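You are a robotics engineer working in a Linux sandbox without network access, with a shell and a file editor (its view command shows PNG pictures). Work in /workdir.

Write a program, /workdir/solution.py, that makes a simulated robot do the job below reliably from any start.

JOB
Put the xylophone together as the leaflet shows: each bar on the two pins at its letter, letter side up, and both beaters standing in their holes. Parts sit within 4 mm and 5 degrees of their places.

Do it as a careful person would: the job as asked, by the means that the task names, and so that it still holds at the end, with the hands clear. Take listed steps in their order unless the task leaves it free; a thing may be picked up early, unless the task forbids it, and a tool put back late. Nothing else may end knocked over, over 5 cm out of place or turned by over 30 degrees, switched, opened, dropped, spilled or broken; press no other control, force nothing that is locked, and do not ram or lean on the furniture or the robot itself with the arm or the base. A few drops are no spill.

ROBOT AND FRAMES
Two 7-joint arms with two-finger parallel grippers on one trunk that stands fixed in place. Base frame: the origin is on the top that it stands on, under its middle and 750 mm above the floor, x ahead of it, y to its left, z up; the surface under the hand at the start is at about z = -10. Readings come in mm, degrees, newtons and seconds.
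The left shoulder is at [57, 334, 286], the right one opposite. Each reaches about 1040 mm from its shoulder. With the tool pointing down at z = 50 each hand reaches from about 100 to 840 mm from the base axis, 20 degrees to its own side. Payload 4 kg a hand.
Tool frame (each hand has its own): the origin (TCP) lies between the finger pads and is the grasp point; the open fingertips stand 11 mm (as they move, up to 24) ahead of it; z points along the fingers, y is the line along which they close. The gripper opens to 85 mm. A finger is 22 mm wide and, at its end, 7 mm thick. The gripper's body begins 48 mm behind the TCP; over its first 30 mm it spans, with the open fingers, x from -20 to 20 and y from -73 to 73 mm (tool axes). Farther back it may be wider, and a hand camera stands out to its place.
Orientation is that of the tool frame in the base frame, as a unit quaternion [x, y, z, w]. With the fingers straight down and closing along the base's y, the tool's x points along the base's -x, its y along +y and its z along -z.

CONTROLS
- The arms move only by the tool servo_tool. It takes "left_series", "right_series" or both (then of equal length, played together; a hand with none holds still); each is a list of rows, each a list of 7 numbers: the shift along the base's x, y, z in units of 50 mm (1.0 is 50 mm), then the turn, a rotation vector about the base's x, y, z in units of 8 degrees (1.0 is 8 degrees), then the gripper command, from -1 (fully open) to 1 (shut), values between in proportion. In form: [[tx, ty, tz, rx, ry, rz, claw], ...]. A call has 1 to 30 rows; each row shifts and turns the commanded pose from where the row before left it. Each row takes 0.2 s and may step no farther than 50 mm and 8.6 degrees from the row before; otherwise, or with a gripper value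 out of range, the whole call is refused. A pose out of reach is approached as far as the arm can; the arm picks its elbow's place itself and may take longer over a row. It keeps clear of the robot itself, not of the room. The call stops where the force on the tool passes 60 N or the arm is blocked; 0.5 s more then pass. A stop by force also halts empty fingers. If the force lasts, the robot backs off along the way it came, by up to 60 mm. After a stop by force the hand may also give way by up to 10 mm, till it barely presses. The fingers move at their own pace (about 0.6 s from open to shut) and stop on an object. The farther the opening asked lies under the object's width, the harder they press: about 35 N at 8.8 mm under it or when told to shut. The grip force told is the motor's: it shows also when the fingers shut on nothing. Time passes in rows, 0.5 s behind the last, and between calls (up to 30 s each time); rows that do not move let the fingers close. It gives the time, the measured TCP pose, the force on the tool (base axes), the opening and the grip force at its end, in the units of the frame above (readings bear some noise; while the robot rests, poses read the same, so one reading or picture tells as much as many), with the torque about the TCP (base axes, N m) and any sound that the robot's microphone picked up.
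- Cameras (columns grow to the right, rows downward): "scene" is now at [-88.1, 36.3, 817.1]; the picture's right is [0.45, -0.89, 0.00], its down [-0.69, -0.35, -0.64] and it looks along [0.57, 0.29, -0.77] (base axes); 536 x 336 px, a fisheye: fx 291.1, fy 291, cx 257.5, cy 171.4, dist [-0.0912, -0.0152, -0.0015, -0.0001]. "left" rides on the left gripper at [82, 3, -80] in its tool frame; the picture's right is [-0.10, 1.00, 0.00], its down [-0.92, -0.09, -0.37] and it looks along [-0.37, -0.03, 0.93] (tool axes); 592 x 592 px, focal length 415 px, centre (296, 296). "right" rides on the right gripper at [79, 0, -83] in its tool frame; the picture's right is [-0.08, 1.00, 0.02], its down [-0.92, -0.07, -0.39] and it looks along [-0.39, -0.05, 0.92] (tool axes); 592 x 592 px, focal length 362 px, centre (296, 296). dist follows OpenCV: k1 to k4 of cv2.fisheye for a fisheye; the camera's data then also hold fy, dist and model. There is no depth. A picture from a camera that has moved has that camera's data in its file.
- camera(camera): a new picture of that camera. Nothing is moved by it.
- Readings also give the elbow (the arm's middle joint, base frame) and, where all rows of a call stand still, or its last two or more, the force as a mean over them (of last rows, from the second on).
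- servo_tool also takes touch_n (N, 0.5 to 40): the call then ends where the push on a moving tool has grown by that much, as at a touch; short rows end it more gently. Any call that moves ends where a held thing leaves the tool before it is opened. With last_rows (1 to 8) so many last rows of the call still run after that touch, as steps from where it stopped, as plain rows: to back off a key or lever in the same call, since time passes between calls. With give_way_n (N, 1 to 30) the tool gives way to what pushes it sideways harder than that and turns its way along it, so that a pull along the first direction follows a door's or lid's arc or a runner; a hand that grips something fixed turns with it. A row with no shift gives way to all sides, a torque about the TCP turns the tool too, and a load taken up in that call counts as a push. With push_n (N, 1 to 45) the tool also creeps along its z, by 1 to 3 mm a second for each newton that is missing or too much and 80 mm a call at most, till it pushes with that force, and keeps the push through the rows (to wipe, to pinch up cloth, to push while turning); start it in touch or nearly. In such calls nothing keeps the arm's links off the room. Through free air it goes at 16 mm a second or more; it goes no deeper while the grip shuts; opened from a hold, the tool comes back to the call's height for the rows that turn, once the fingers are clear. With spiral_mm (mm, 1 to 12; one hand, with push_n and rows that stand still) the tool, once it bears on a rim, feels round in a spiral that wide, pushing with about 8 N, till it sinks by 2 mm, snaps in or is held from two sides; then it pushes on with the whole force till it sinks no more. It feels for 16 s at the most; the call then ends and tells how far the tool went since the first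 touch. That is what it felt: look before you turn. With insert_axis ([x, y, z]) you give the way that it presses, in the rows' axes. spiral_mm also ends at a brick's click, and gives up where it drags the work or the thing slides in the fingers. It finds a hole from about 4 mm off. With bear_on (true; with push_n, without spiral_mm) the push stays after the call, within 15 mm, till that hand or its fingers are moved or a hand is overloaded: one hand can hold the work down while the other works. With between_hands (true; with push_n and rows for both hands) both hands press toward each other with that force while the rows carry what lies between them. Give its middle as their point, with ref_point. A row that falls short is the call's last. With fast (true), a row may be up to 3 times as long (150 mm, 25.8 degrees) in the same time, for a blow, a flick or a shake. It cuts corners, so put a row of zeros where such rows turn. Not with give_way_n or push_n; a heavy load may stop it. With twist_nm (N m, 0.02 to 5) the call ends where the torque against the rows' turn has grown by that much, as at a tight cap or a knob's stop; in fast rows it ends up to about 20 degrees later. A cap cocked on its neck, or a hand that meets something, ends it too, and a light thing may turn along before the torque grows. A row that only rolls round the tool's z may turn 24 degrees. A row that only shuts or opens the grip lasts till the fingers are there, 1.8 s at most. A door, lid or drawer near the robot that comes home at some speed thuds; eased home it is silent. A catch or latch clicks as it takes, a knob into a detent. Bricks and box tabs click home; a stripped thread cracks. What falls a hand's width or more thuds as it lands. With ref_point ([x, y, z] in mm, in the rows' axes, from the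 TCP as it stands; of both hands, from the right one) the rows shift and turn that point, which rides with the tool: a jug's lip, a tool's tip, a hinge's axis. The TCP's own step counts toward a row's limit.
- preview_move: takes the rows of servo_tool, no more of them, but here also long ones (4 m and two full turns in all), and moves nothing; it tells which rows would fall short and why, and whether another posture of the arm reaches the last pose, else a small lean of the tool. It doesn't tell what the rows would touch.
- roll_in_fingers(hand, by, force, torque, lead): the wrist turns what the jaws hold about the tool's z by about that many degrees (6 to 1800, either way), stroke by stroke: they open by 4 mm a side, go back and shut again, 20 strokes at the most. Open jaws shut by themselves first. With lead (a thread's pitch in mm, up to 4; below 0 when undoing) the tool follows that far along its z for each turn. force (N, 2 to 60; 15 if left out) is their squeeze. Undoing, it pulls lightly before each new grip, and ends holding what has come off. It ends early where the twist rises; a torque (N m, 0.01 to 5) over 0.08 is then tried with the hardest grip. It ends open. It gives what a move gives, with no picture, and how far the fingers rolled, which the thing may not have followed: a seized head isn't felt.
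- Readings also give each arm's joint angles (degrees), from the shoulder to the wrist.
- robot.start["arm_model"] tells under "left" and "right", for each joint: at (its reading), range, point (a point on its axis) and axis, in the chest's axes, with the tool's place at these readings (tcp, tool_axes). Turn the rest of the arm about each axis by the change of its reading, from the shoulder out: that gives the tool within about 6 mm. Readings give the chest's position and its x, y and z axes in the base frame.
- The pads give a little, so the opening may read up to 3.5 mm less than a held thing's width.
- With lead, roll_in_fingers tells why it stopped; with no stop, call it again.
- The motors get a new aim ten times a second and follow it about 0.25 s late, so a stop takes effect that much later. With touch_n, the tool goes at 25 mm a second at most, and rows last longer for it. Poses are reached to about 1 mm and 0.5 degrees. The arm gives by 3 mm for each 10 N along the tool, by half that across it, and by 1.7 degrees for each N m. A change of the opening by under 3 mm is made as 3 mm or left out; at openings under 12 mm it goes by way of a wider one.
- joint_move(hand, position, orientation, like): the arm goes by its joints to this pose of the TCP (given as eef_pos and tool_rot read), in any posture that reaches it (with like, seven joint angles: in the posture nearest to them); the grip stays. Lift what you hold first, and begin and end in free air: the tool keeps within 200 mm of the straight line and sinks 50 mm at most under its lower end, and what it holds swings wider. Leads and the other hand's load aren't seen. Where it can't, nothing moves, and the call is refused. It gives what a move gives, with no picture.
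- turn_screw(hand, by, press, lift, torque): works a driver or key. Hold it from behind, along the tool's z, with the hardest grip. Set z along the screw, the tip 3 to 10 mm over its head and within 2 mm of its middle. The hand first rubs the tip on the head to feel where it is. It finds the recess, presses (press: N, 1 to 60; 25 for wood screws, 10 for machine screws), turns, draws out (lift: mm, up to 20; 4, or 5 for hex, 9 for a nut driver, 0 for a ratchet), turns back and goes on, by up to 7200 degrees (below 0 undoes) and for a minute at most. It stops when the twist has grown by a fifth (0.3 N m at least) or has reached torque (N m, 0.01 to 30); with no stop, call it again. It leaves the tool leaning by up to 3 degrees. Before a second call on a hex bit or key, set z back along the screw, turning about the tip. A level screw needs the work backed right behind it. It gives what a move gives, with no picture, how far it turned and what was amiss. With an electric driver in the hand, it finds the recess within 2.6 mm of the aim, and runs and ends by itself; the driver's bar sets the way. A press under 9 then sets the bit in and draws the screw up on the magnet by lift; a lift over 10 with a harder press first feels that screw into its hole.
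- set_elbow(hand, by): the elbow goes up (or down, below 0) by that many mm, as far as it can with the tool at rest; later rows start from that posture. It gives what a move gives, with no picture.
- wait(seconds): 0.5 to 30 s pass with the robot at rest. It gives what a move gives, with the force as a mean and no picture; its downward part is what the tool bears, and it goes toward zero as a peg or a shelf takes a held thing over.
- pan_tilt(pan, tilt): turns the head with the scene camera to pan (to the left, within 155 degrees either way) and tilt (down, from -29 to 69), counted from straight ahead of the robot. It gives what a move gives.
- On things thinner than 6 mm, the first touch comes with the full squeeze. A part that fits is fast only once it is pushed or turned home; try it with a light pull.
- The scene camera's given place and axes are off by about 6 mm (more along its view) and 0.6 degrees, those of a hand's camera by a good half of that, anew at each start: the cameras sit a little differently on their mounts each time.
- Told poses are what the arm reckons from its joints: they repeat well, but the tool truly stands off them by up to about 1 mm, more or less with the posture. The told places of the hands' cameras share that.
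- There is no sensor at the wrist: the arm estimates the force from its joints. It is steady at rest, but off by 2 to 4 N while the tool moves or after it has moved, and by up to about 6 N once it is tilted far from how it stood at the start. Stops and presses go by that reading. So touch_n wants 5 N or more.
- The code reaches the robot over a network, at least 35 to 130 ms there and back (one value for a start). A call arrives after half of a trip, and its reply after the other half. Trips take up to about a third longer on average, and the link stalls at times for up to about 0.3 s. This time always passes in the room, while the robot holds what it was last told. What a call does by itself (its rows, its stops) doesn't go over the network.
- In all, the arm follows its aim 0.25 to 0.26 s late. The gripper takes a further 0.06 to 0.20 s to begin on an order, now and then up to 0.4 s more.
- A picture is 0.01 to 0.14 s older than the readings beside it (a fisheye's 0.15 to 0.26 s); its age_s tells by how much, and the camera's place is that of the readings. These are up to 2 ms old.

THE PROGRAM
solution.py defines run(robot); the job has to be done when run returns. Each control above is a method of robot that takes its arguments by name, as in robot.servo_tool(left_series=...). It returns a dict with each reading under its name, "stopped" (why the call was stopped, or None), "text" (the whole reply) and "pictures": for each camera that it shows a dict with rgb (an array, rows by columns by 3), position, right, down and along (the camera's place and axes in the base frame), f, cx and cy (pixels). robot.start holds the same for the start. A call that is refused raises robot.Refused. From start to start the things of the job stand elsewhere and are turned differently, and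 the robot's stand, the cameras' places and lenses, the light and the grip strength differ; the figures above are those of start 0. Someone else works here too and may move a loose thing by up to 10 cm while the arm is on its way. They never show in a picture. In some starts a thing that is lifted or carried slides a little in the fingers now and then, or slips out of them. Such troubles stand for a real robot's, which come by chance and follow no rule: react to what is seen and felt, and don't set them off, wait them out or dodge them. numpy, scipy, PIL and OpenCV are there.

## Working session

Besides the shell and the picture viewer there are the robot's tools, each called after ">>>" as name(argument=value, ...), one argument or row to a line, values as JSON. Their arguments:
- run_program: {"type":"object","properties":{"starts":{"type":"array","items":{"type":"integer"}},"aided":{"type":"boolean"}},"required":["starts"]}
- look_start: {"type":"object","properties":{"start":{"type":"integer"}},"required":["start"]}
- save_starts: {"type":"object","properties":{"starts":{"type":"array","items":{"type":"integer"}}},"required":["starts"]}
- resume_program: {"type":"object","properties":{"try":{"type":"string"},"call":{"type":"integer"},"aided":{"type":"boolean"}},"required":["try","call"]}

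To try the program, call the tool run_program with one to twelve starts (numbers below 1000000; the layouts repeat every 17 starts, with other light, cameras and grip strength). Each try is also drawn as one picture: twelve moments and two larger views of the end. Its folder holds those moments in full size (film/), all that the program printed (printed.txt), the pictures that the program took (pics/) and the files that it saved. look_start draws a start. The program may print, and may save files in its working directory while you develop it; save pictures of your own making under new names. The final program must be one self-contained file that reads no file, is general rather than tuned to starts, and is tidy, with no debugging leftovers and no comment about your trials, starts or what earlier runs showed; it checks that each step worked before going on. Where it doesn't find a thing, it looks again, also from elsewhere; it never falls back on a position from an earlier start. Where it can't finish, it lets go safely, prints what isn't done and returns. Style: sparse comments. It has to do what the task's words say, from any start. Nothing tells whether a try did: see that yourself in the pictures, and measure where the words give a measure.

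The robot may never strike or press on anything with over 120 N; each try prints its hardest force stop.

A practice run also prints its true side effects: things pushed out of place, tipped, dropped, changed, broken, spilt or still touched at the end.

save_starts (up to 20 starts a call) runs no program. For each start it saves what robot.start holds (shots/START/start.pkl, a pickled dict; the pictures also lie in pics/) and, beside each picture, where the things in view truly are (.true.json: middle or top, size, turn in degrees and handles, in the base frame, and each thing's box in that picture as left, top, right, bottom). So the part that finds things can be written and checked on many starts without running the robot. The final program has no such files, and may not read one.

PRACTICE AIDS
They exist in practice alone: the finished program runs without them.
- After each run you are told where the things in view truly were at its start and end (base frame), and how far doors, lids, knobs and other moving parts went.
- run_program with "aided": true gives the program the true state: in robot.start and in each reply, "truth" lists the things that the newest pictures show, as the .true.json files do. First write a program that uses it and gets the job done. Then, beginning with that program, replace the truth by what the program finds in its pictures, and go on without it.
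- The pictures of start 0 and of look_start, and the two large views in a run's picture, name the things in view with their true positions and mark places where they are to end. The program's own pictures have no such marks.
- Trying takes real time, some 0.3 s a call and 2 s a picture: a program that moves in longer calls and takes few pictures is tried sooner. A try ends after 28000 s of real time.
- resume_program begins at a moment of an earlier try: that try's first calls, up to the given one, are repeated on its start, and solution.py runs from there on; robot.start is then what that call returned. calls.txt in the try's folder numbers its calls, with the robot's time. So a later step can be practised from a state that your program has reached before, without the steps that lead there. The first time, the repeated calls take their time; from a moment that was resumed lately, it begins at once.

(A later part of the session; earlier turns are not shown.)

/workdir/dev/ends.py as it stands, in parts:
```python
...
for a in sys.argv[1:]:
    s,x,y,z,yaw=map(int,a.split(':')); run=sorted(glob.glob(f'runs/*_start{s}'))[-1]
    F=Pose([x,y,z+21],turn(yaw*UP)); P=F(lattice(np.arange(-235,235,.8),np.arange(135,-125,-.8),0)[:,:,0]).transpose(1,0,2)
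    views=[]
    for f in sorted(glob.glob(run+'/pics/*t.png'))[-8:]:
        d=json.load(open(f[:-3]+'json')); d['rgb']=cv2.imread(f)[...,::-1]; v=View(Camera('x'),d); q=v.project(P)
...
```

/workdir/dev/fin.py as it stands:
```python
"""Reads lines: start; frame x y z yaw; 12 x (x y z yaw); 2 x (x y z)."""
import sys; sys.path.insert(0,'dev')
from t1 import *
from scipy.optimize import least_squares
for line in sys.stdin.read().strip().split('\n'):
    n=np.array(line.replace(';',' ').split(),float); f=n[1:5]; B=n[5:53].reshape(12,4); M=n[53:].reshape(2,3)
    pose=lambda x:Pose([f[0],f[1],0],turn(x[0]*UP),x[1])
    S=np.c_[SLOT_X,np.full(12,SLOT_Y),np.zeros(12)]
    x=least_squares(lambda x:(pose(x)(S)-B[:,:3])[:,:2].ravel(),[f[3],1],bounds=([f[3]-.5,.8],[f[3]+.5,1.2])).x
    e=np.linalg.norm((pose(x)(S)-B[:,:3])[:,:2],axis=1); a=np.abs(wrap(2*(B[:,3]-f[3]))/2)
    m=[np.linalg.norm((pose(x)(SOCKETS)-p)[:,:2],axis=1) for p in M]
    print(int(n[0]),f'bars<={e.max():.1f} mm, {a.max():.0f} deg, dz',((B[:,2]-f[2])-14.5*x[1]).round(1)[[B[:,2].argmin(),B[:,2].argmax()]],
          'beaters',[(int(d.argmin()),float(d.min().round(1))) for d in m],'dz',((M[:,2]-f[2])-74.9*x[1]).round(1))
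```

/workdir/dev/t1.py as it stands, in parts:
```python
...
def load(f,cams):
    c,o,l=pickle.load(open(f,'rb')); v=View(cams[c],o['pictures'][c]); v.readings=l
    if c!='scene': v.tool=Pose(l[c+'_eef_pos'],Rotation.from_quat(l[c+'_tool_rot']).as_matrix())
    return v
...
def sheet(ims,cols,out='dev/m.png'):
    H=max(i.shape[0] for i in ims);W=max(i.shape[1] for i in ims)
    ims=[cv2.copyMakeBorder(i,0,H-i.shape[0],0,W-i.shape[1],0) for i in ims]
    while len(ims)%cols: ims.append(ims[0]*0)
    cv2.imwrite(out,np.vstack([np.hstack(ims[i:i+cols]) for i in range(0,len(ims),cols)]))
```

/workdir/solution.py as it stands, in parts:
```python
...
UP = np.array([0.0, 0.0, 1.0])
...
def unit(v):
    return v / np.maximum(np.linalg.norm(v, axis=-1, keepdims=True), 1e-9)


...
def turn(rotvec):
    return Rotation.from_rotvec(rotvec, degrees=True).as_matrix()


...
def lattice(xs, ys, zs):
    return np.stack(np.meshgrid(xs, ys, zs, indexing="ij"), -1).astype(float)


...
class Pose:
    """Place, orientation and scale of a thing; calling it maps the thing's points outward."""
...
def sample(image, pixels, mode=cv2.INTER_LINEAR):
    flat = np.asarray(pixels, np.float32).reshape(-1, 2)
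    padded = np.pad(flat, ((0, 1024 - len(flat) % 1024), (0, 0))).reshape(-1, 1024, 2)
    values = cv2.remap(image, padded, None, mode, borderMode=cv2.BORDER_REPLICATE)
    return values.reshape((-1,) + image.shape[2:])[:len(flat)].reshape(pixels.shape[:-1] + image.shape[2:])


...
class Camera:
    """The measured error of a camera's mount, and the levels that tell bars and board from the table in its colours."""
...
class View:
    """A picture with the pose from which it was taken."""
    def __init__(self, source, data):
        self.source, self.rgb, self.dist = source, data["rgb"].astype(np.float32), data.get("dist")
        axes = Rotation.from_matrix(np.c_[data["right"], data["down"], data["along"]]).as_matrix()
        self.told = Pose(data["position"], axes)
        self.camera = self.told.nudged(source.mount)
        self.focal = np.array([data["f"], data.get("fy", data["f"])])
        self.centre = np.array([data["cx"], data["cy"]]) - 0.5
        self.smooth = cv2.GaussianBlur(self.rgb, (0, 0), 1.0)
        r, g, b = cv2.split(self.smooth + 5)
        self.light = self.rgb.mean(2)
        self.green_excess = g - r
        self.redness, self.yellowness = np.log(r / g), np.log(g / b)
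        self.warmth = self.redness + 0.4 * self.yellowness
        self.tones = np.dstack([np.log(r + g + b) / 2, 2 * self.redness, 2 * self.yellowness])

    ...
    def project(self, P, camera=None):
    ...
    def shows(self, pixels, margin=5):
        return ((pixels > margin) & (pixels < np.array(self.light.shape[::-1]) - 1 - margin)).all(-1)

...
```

>>> run_program(
  starts=[144,145,146],
)

```text
start 144: the program ran to its end; ended at 727 s after 508 calls; force stops 0; side effects: none; picture: runs/050_start144/film.png
truly, at the start (base frame, mm): xylophone frame middle [249.0, 89.0, 33.0], turned 83.0 degrees; low c note bar middle [217.0, -430.0, 6.0], turned -69.0 degrees; low d note bar middle [440.0, 512.0, 6.0], turned -90.0 degrees; low e note bar middle [236.0, -344.0, 6.0], turned -90.0 degrees; low f note bar middle [244.0, -290.0, 6.0], turned -95.0 degrees; low g note bar middle [349.0, 459.0, 6.0], turned -103.0 degrees; low a note bar middle [289.0, 345.0, 6.0], turned -98.0 degrees; low h note bar middle [617.0, 287.0, 6.0], turned -128.0 degrees; high d note bar middle [154.0, -183.0, 6.0], turned -87.0 degrees; high e note bar middle [272.0, 395.0, 6.0], turned -96.0 degrees; high f note bar middle [470.0, 389.0, 6.0], turned -178.0 degrees; high g note bar middle [264.0, -240.0, 6.0], turned 91.0 degrees; beater middle [411.0, -313.0, 18.0], turned 23.0 degrees; beater middle [454.0, -300.0, 18.0], turned 23.0 degrees; leaflet middle [556.0, 21.0, 123.0], turned -91.0 degrees; beater rest middle [432.0, -306.0, 10.0], turned -67.0 degrees
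truly, at the end (base frame, mm): xylophone frame middle [249.0, 89.0, 33.0], turned 83.0 degrees; low c note bar middle [217.0, -94.0, 48.0], turned 82.0 degrees; low d note bar middle [223.0, -60.0, 48.0], turned 83.0 degrees; low e note bar middle [227.0, -27.0, 48.0], turned 82.0 degrees; low f note bar middle [230.0, 6.0, 48.0], turned 83.0 degrees; low g note bar middle [235.0, 41.0, 48.0], turned 83.0 degrees; low a note bar middle [239.0, 74.0, 48.0], turned 82.0 degrees; low h note bar middle [243.0, 107.0, 48.0], turned 81.0 degrees; high c note bar middle [248.0, 141.0, 48.0], turned 83.0 degrees; high d note bar middle [252.0, 174.0, 48.0], turned 83.0 degrees; high e note bar middle [256.0, 208.0, 48.0], turned 83.0 degrees; high f note bar middle [260.0, 241.0, 48.0], turned 83.0 degrees; high g note bar middle [265.0, 275.0, 48.0], turned 83.0 degrees; beater middle [164.0, 231.0, 107.0], turned -13.0 degrees; beater middle [172.0, 290.0, 107.0], turned 152.0 degrees

start 145: the program ran to its end; ended at 624 s after 445 calls; force stops 0; side effects: none; picture: runs/050_start145/film.png
truly, at the start (base frame, mm): xylophone frame middle [264.0, -89.0, 24.0], turned 91.0 degrees; low c note bar middle [354.0, -631.0, -2.0], turned -90.0 degrees; low d note bar middle [189.0, -490.0, -2.0], turned 92.0 degrees; low e note bar middle [286.0, 272.0, -2.0], turned 84.0 degrees; low f note bar middle [288.0, 324.0, -2.0], turned 91.0 degrees; low g note bar middle [230.0, 161.0, -2.0], turned -85.0 degrees; low a note bar middle [241.0, 217.0, -2.0], turned 92.0 degrees; low h note bar middle [217.0, -550.0, -2.0], turned 82.0 degrees; high c note bar middle [236.0, 404.0, -2.0], turned 107.0 degrees; high d note bar middle [372.0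, -324.0, -2.0], turned -73.0 degrees; high e note bar middle [284.0, -427.0, -2.0], turned 93.0 degrees; high f note bar middle [422.0, 148.0, -2.0], turned 18.0 degrees; high g note bar middle [566.0, 239.0, -2.0], turned 130.0 degrees; beater middle [435.0, -465.0, 9.0], turned 4.0 degrees; beater middle [477.0, -466.0, 9.0], turned 4.0 degrees; leaflet middle [593.0, -119.0, 123.0], turned -98.0 degrees
truly, at the end (base frame, mm): xylophone frame middle [264.0, -89.0, 24.0], turned 91.0 degrees; low c note bar middle [259.0, -262.0, 37.0], turned 91.0 degrees; low d note bar middle [259.0, -232.0, 37.0], turned 92.0 degrees; low e note bar middle [258.0, -199.0, 37.0], turned 91.0 degrees; low f note bar middle [257.0, -168.0, 37.0], turned 91.0 degrees; low g note bar middle [256.0, -137.0, 37.0], turned 91.0 degrees; low a note bar middle [255.0, -105.0, 37.0], turned 92.0 degrees; low h note bar middle [255.0, -74.0, 37.0], turned 91.0 degrees; high c note bar middle [256.0, -42.0, 37.0], turned 91.0 degrees; high d note bar middle [253.0, -10.0, 37.0], turned 90.0 degrees; high e note bar middle [253.0, 22.0, 37.0], turned 91.0 degrees; high f note bar middle [252.0, 52.0, 37.0], turned 92.0 degrees; high g note bar middle [250.0, 83.0, 37.0], turned 92.0 degrees; beater middle [166.0, 30.0, 93.0], turned -23.0 degrees; beater middle [164.0, 85.0, 93.0], turned 175.0 degrees

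start 146: the program ran to its end; ended at 701 s after 506 calls; force stops 0; side effects: none; picture: runs/050_start146/film.png
truly, at the start (base frame, mm): xylophone frame middle [296.0, 142.0, 25.0], turned -86.0 degrees; low c note bar middle [119.0, 551.0, -2.0], turned -80.0 degrees; low d note bar middle [174.0, -397.0, -2.0], turned -88.0 degrees; low e note bar middle [187.0, 404.0, -2.0], turned 99.0 degrees; low f note bar middle [276.0, -128.0, -2.0], turned -80.0 degrees; low g note bar middle [284.0, -306.0, -2.0], turned 96.0 degrees; low a note bar middle [229.0, 505.0, -2.0], turned 90.0 degrees; low h note bar middle [382.0, 437.0, -2.0], turned -51.0 degrees; high c note bar middle [291.0, -180.0, -2.0], turned 98.0 degrees; high d note bar middle [106.0, -211.0, -2.0], turned 76.0 degrees; high e note bar middle [219.0, 458.0, -2.0], turned -84.0 degrees; high f note bar middle [527.0, 535.0, -2.0], turned 145.0 degrees; high g note bar middle [126.0, 643.0, -2.0], turned -99.0 degrees; beater middle [435.0, -193.0, 10.0], turned -12.0 degrees; beater middle [477.0, -206.0, 10.0], turned 168.0 degrees; leaflet middle [589.0, 164.0, 126.0], turned -92.0 degrees
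truly, at the end (base frame, mm): xylophone frame middle [296.0, 142.0, 25.0], turned -86.0 degrees; low c note bar middle [292.0, 321.0, 38.0], turned -86.0 degrees; low d note bar middle [293.0, 289.0, 38.0], turned -86.0 degrees; low e note bar middle [297.0, 256.0, 38.0], turned -86.0 degrees; low f note bar middle [299.0, 224.0, 38.0], turned -86.0 degrees; low g note bar middle [302.0, 191.0, 38.0], turned -86.0 degrees; low a note bar middle [303.0, 159.0, 38.0], turned -86.0 degrees; low h note bar middle [306.0, 126.0, 38.0], turned -86.0 degrees; high c note bar middle [308.0, 94.0, 38.0], turned -85.0 degrees; high d note bar middle [311.0, 62.0, 38.0], turned -86.0 degrees; high e note bar middle [314.0, 30.0, 38.0], turned -86.0 degrees; high f note bar middle [316.0, -3.0, 38.0], turned -86.0 degrees; high g note bar middle [318.0, -35.0, 38.0], turned -86.0 degrees; beater middle [405.0, 27.0, 96.0], turned -123.0 degrees; beater middle [409.0, -32.0, 96.0], turned 116.0 degrees
```

```bash
cd /workdir && cmp solution.py dev/final_v4.py && python3 dev/fin.py <<E
144; 249 89 33 83; 217 -94 48 82 223 -60 48 83 227 -27 48 82 230 6 48 83 235 41 48 83 239 74 48 82 243 107 48 81 248 141 48 83 252 174 48 83 256 208 48 83 260 241 48 83 265 275 48 83; 164 231 107 172 290 107
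145; 264 -89 24 91; 259 -262 37 91 259 -232 37 92 258 -199 37 91 257 -168 37 91 256 -137 37 91 255 -105 37 92 255 -74 37 91 256 -42 37 91 253 -10 37 90 253 22 37 91 252 52 37 92 250 83 37 92; 166 30 93 164 85 93
146; 296 142 25 -86; 292 321 38 -86 293 289 38 -86 297 256 38 -86 299 224 38 -86 302 191 38 -86 303 159 38 -86 306 126 38 -86 308 94 38 -85 311 62 38 -86 314 30 38 -86 316 -3 38 -86 318 -35 38 -86; 405 27 96 409 -32 96
E
cat > dev/ends2.py <<'E'
"""Top-down mosaic from late pictures, each half from the picture that shows most white lettering on bars."""
import sys,json; sys.path.insert(0,'dev')
from t1 import *
ims=[]
for a in sys.argv[1:]:
    s,x,y,z,yaw=map(int,a.split(':')); run=sorted(glob.glob(f'runs/*_start{s}'))[-1]
    F=Pose([x,y,z+21],turn(yaw*UP)); P=F(lattice(np.arange(-235,235,.8),np.arange(135,-125,-.8),0)[:,:,0]).transpose(1,0,2)
    views=[]
    for f in sorted(glob.glob(run+'/pics/*t.png'))[-8:]:
        d=json.load(open(f[:-3]+'json')); d['rgb']=cv2.imread(f)[...,::-1]; v=View(Camera('x'),d); q=v.project(P)
        views.append((sample(v.rgb,q,cv2.INTER_CUBIC)*v.shows(q,0)[...,None],v.shows(q,0),np.array(d['position'])))
    cut=int(P.shape[1]*.5); parts=[]
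    for sl,mid in ((slice(0,cut),F([-110,0,0])),(slice(cut,None),F([110,0,0]))):
        sc=[3*m[125:190,sl].mean()+unit(p-mid)[2]+.01*i for i,(im,m,p) in enumerate(views)]
        parts.append(views[int(np.argmax(sc))][0][:,sl])
    im=np.ascontiguousarray(np.clip(np.hstack(parts)[...,::-1]*1.3,0,255).astype(np.uint8)); cv2.putText(im,str(s),(250,24),0,.8,(255,255,0),2); ims.append(im)
sheet(ims,2)
E
python3 dev/ends2.py 139:277:-99:27:-75 144:249:89:33:83 145:264:-89:24:91 146:296:142:25:-86
```

```text
144 bars<=1.7 mm, 2 deg, dz [0.6 0.6] beaters [(0, 1.1), (1, 0.9)] dz [-0.4 -0.4]
145 bars<=2.2 mm, 1 deg, dz [-0.4 -0.4] beaters [(0, 0.9), (1, 0.8)] dz [-0.4 -0.4]
146 bars<=1.6 mm, 1 deg, dz [-0.9 -0.9] beaters [(0, 2.6), (1, 1.8)] dz [-0.6 -0.6]
```

View /workdir/dev/m.png

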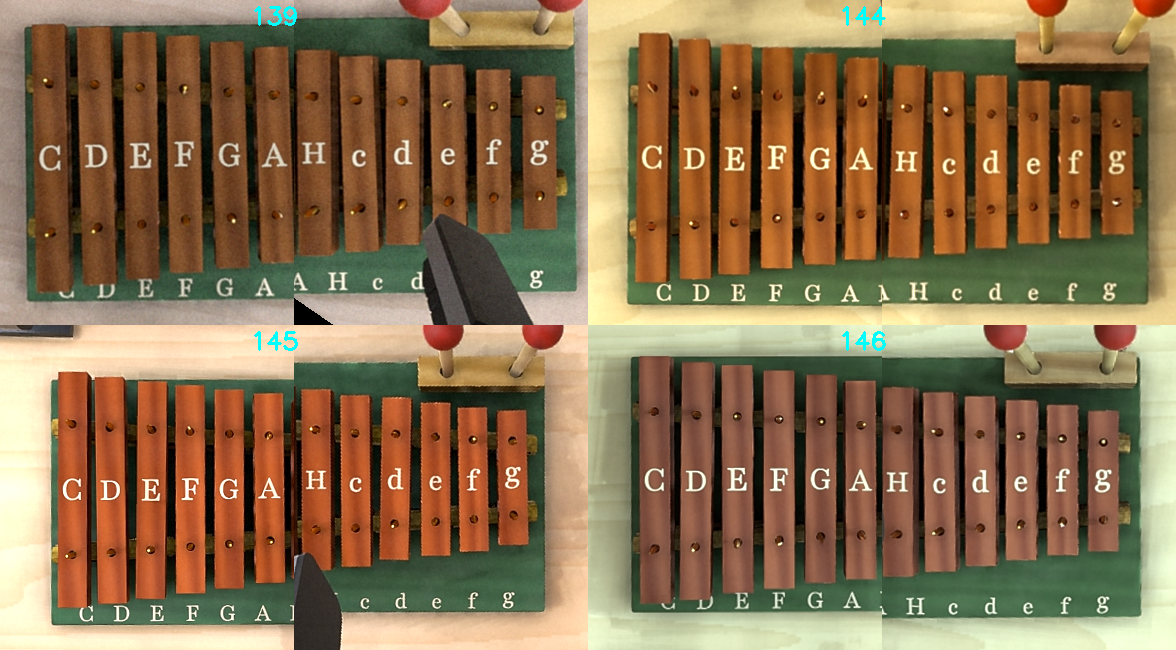

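>>> run_program(
  starts=[147,148],
)

```text
start 147: the program ran to its end; ended at 651 s after 489 calls; force stops 0; side effects: none; picture: runs/051_start147/film.png
truly, at the start (base frame, mm): xylophone frame middle [337.0, -127.0, 22.0], turned -94.0 degrees; low c note bar middle [279.0, 249.0, -3.0], turned -94.0 degrees; low d note bar middle [122.0, 157.0, -3.0], turned 108.0 degrees; low e note bar middle [475.0, 198.0, -3.0], turned 161.0 degrees; low f note bar middle [423.0, 340.0, -3.0], turned 123.0 degrees; low g note bar middle [426.0, 203.0, -3.0], turned 163.0 degrees; low a note bar middle [233.0, -436.0, -3.0], turned -96.0 degrees; low h note bar middle [216.0, 321.0, -3.0], turned 84.0 degrees; high c note bar middle [308.0, -627.0, -3.0], turned -86.0 degrees; high d note bar middle [224.0, -537.0, -3.0], turned -106.0 degrees; high e note bar middle [305.0, 168.0, -3.0], turned -88.0 degrees; high f note bar middle [302.0, -490.0, -3.0], turned 78.0 degrees; high g note bar middle [211.0, -361.0, -3.0], turned 81.0 degrees; beater middle [446.0, -475.0, 5.0], turned -74.0 degrees; beater middle [475.0, -507.0, 3.0], turned 177.0 degrees; leaflet middle [629.0, -63.0, 127.0], turned -89.0 degrees
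truly, at the end (base frame, mm): xylophone frame middle [337.0, -127.0, 22.0], turned -94.0 degrees; low c note bar middle [358.0, 47.0, 36.0], turned -94.0 degrees; low d note bar middle [355.0, 15.0, 36.0], turned -94.0 degrees; low e note bar middle [353.0, -18.0, 36.0], turned -94.0 degrees; low f note bar middle [350.0, -48.0, 36.0], turned -94.0 degrees; low g note bar middle [349.0, -81.0, 36.0], turned -94.0 degrees; low a note bar middle [347.0, -111.0, 36.0], turned -94.0 degrees; low h note bar middle [343.0, -143.0, 36.0], turned -94.0 degrees; high c note bar middle [341.0, -174.0, 36.0], turned -94.0 degrees; high d note bar middle [339.0, -207.0, 36.0], turned -94.0 degrees; high e note bar middle [336.0, -237.0, 36.0], turned -93.0 degrees; high f note bar middle [334.0, -268.0, 36.0], turned -95.0 degrees; high g note bar middle [333.0, -302.0, 36.0], turned -94.0 degrees; beater middle [420.0, -311.0, 92.0], turned -67.0 degrees; beater middle [424.0, -255.0, 92.0], turned -86.0 degrees
Setback with bar H: stopped in row 4 (right hand): the held thing left the tool; the commanded pose is now the measured one.

start 148: the program ran to its end; ended at 735 s after 518 calls; force stops 0; side effects: none; picture: runs/051_start148/film.png
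truly, at the start (base frame, mm): xylophone frame middle [303.0, -116.0, 23.0], turned -95.0 degrees; low c note bar middle [439.0, 424.0, -3.0], turned 97.0 degrees; low d note bar middle [244.0, -369.0, -3.0], turned 85.0 degrees; low e note bar middle [257.0, 271.0, -3.0], turned -83.0 degrees; low f note bar middle [260.0, -465.0, -3.0], turned -95.0 degrees; low g note bar middle [229.0, -585.0, -3.0], turned -119.0 degrees; low a note bar middle [432.0, 328.0, -3.0], turned -114.0 degrees; low h note bar middle [420.0, 203.0, -3.0], turned -26.0 degrees; high c note bar middle [253.0, 226.0, -3.0], turned -87.0 degrees; high d note bar middle [513.0, 158.0, -3.0], turned -4.0 degrees; high f note bar middle [288.0, 155.0, -3.0], turned 87.0 degrees; high g note bar middle [263.0, -525.0, -3.0], turned 68.0 degrees; beater middle [386.0, -499.0, 6.0], turned 155.0 degrees; beater middle [429.0, -508.0, 9.0], turned -6.0 degrees; leaflet middle [599.0, -213.0, 132.0], turned -94.0 degrees; beater rest middle [416.0, -502.0, 1.0], turned -106.0 degrees
truly, at the end (base frame, mm): xylophone frame middle [303.0, -116.0, 23.0], turned -95.0 degrees; low c note bar middle [326.0, 59.0, 37.0], turned -95.0 degrees; low d note bar middle [324.0, 27.0, 37.0], turned -95.0 degrees; low e note bar middle [320.0, -4.0, 37.0], turned -95.0 degrees; low f note bar middle [318.0, -37.0, 37.0], turned -95.0 degrees; low g note bar middle [316.0, -69.0, 37.0], turned -94.0 degrees; low a note bar middle [314.0, -102.0, 37.0], turned -95.0 degrees; low h note bar middle [311.0, -133.0, 37.0], turned -95.0 degrees; high c note bar middle [308.0, -166.0, 37.0], turned -95.0 degrees; high d note bar middle [306.0, -198.0, 37.0], turned -95.0 degrees; high e note bar middle [303.0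, -230.0, 37.0], turned -93.0 degrees; high f note bar middle [300.0, -260.0, 37.0], turned -95.0 degrees; high g note bar middle [297.0, -294.0, 37.0], turned -96.0 degrees; beater middle [390.0, -247.0, 94.0], turned 90.0 degrees; beater middle [386.0, -303.0, 94.0], turned 109.0 degrees
```

```bash
cd /workdir && python3 dev/fin.py <<E
147; 337 -127 22 -94; 358 47 36 -94 355 15 36 -94 353 -18 36 -94 350 -48 36 -94 349 -81 36 -94 347 -111 36 -94 343 -143 36 -94 341 -174 36 -94 339 -207 36 -94 336 -237 36 -93 334 -268 36 -95 333 -302 36 -94; 420 -311 92 424 -255 92
148; 303 -116 23 -95; 326 59 37 -95 324 27 37 -95 320 -4 37 -95 318 -37 37 -95 316 -69 37 -94 314 -102 37 -95 311 -133 37 -95 308 -166 37 -95 306 -198 37 -95 303 -230 37 -93 300 -260 37 -95 297 -294 37 -96; 390 -247 94 386 -303 94
E
python3 dev/ends2.py 147:337:-127:22:-94 148:303:-116:23:-95 136:284:165:25:-84 140:259:-175:29:89
sed -n 151,176p src/i_job.py
cmp solution.py dev/final_v4.py && grep -n "open(\|truth\|imwrite\|pickle\|log(" solution.py
for s in 047_start137 048_start138; do echo $s; ls runs/$s/pics/*.png | xargs -n1 basename | sed 's/.png//; s/_right/r/; s/_left/l/; s/_scene/S/' | tr '\n' ' ' | cut -c1-620; echo; done
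```

```text
147 bars<=1.6 mm, 1 deg, dz [0.5 0.5] beaters [(1, 1.1), (0, 0.8)] dz [0.3 0.3]
148 bars<=2.2 mm, 2 deg, dz [0.3 0.3] beaters [(0, 0.5), (1, 0.8)] dz [0.1 0.1]
    def reach_for(self, hand, grasp, lies_right):
        """Goes in until the thing is between the jaws, as `lies_right(view)` has to confirm."""
        tool = grasp.tool_at(grasp.start)
        hand.move([backed_off(tool, 45), backed_off(tool, 20)], 20.0)
        stopped = hand.push([tool], 5.0, touch_n=9)
        if stopped: log("   touched", hand.pose().p - tool.p)  #D
        if hand.pose().p[2] > tool.p[2] + 4 or not lies_right(hand.look()):
            self.table.misses.append(tool([0, 0, 18]))
            self.table.forget(grasp.start)
            hand.move([backed_off(tool, 70)], 20.0)
            raise Trouble("it is not between the jaws")
        if stopped:
            hand.rise(1.5)

    def grip(self, hand, grasp, width, load, radius):
        gap = hand.jaws(0)
        log("   gap", gap - width, hand.reading("wrist_force"), hand.reading("joint angles"))  #D
        self.table.forget(grasp.start)
        if abs(gap + 1 - width) > 3:
            self.table.misses.append(hand.aim([0, 0, 18]))
            hand.jaws(grasp.opening)
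            raise Trouble("the jaws missed it")
        grasp.hold = hand.pose().inverse() @ grasp.start
        hand.grasp, hand.load = grasp, np.c_[grasp.hold(load), np.full(len(load), radius)]
        hand.rise(30, 10.0)

181:        self.redness, self.yellowness = np.log(r / g), np.log(g / b)
183:        self.tones = np.dstack([np.log(r + g + b) / 2, 2 * self.redness, 2 * self.yellowness])
1482:    def in_the_open(self, view, thing):
1489:        bars = {k: bar for k, bar in bars.items() if k not in table.seated and self.in_the_open(view, bar)}
047_start137
000l 000r 000S 012S 014S 017l 021l 025l 030l 035l 040l 044l 052r 056r 060r 066r 071r 076r 080r 090r 093r 107r 109r 114r 125r 128r 139r 141r 146r 158l 162l 167l 170l 174l 178l 182l 191l 193l 197l 204l 207l 215l 217l 221l 225l 229l 240r 244r 247r 252r 256r 260r 272l 275l 286l 291l 294l 302l 304l 306l 310l 315l 319l 326l 328l 332l 338l 341l 347l 349l 353l 358l 361l 368l 370l 374l 382l 385l 392l 394l 399l 409r 413r 420r 422r 424r 428r 433r 437r 445r 447r 451r 455r 458r 463r 466r 473r 476r 486r 489r 497r 501r 504r 509r 512r 518r 521r 524r 527r 536r 539r 547r 555r 564r 572r 581r 584r 587r 590r 593r 

048_start138
000l 000r 000S 014S 016S 019l 023l 027l 033l 038l 043l 047l 055r 058r 063r 067r 072r 077r 081r 093l 103l 109l 114l 120l 125l 129l 134l 137l 145l 147l 149l 154l 167r 170r 181r 190l 193l 201l 203l 207l 216l 219l 234l 241l 244l 251l 253l 256l 260l 268r 272r 279r 281r 286r 292r 295r 303r 305r 307r 309r 313r 320r 323r 330r 332r 334r 339r 346l 349l 357l 359l 363l 367l 370l 378l 380l 384l 392r 396r 404r 406r 410r 420l 423l 430l 432l 435l 439l 444l 447l 453l 455l 460l 465l 468l 474l 476l 480l 488r 491r 495r 498r 506r 510r 518r 521r 532r 536r 539r 543r 546r 552r 555r 564r 567r 577r 580r 583r 586r 589r 
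```

View /workdir/dev/m.png

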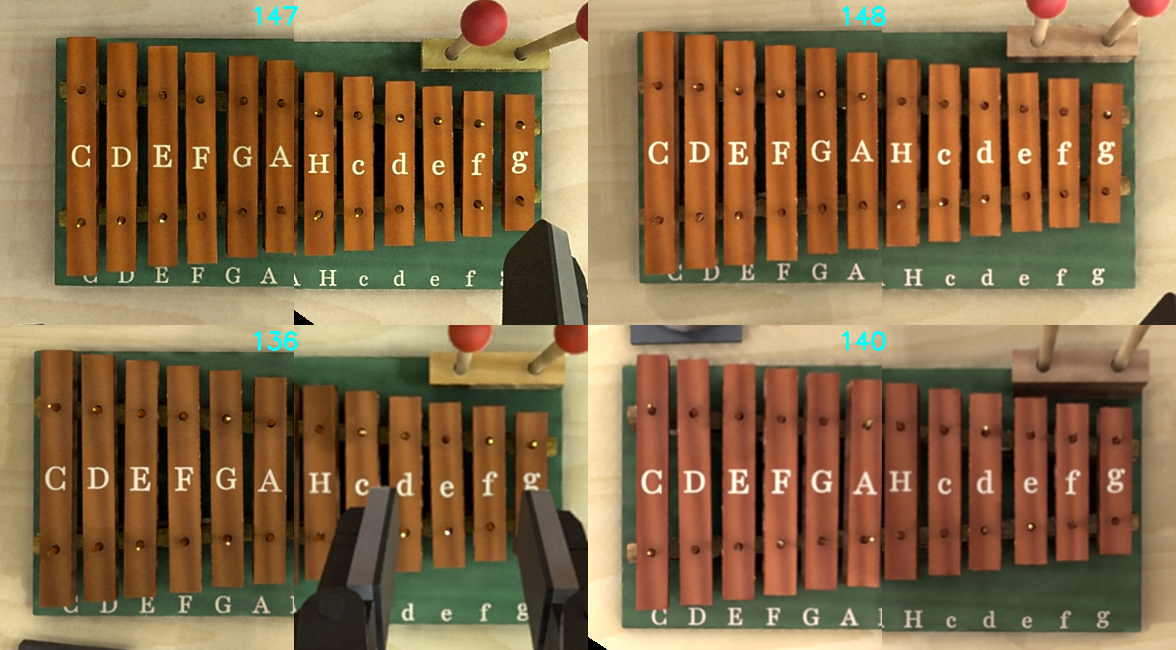

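```bash
cd /workdir && cmp solution.py dev/final_v4.py && python3 - <<'E'
import cv2,glob,json,numpy as np
def pic(run,n): return glob.glob(f'runs/{run}/pics/{n:03d}_*t.png')[0]
fs=[pic('047_start137',n) for n in (240,244,247,252)]+[pic('048_start138',n) for n in (93,103,109,114)]
ims=[]
for f in fs:
    im=cv2.resize(cv2.imread(f),(400,400),interpolation=cv2.INTER_AREA); cv2.putText(im,f[14:17]+' '+f.split('/')[-1],(5,22),0,.7,(255,255,0),2); ims.append(im)
cv2.imwrite('dev/m.png',np.vstack([np.hstack(ims[i:i+4]) for i in range(0,8,4)]))
E
for s in 047_start135 051_start147; do echo $s; ls runs/$s/pics/*.png | xargs -n1 basename | sed 's/.png//; s/_right/r/; s/_left/l/; s/_scene/S/' | tr '\n' ' ' | cut -c1-420; echo; done
```

```text
047_start135
000l 000r 000S 018S 020S 023l 027l 031l 036l 041l 045l 050l 058r 062r 067r 073r 076r 083r 088r 099l 102l 110l 112l 117l 123l 126l 133l 135l 140l 150r 153r 165r 169r 174r 179r 184r 188r 198l 202l 210l 212l 216l 223l 226l 235l 237l 241l 246l 250l 257l 259l 261l 263l 268l 272l 275l 283l 285l 287l 291l 299l 302l 309l 311l 316l 323l 326l 332l 334l 338l 342l 345l 350l 353l 357l 364l 367l 375l 377l 381l 386l 390l 396l 398l 

051_start147
000l 000r 000S 012S 014S 019l 022l 027l 032l 035l 041l 047l 054r 057r 062r 067r 071r 076r 081r 087r 090r 097r 099r 104r 111r 114r 124r 126r 131r 144l 147l 155l 157l 162l 167l 170l 179l 181l 183l 187l 194l 197l 204l 206l 210l 220r 223r 229r 231r 235r 241r 244r 256l 261l 267l 272l 276l 281l 293r 296r 305r 307r 311r 318r 322r 329r 331r 335r 341r 344r 349r 351r 355r 361r 364r 371r 373r 378r 385r 388r 396r 398r 402r 411l 
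```

View /workdir/dev/m.png

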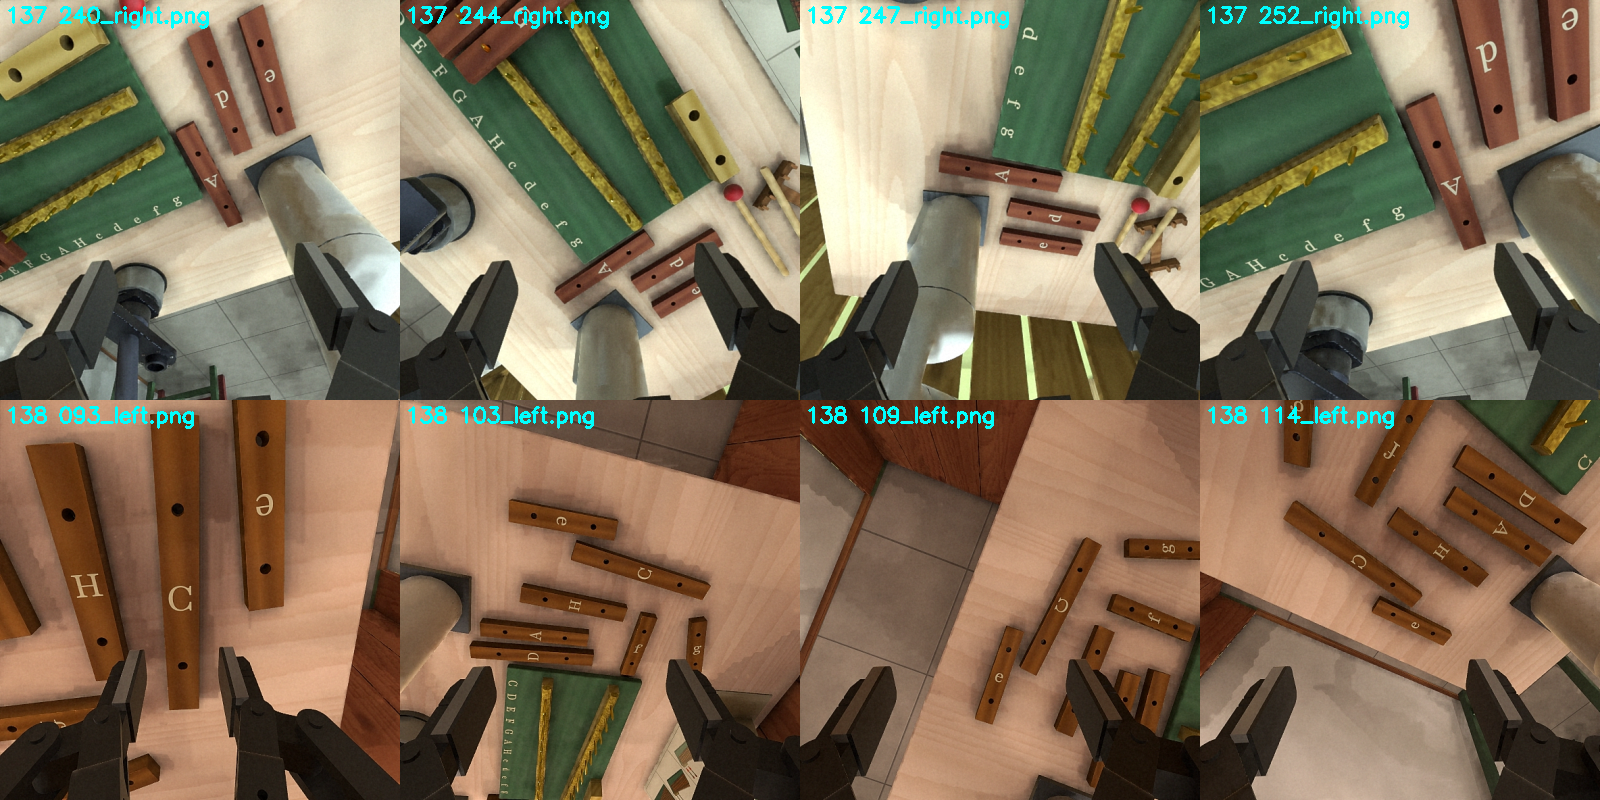

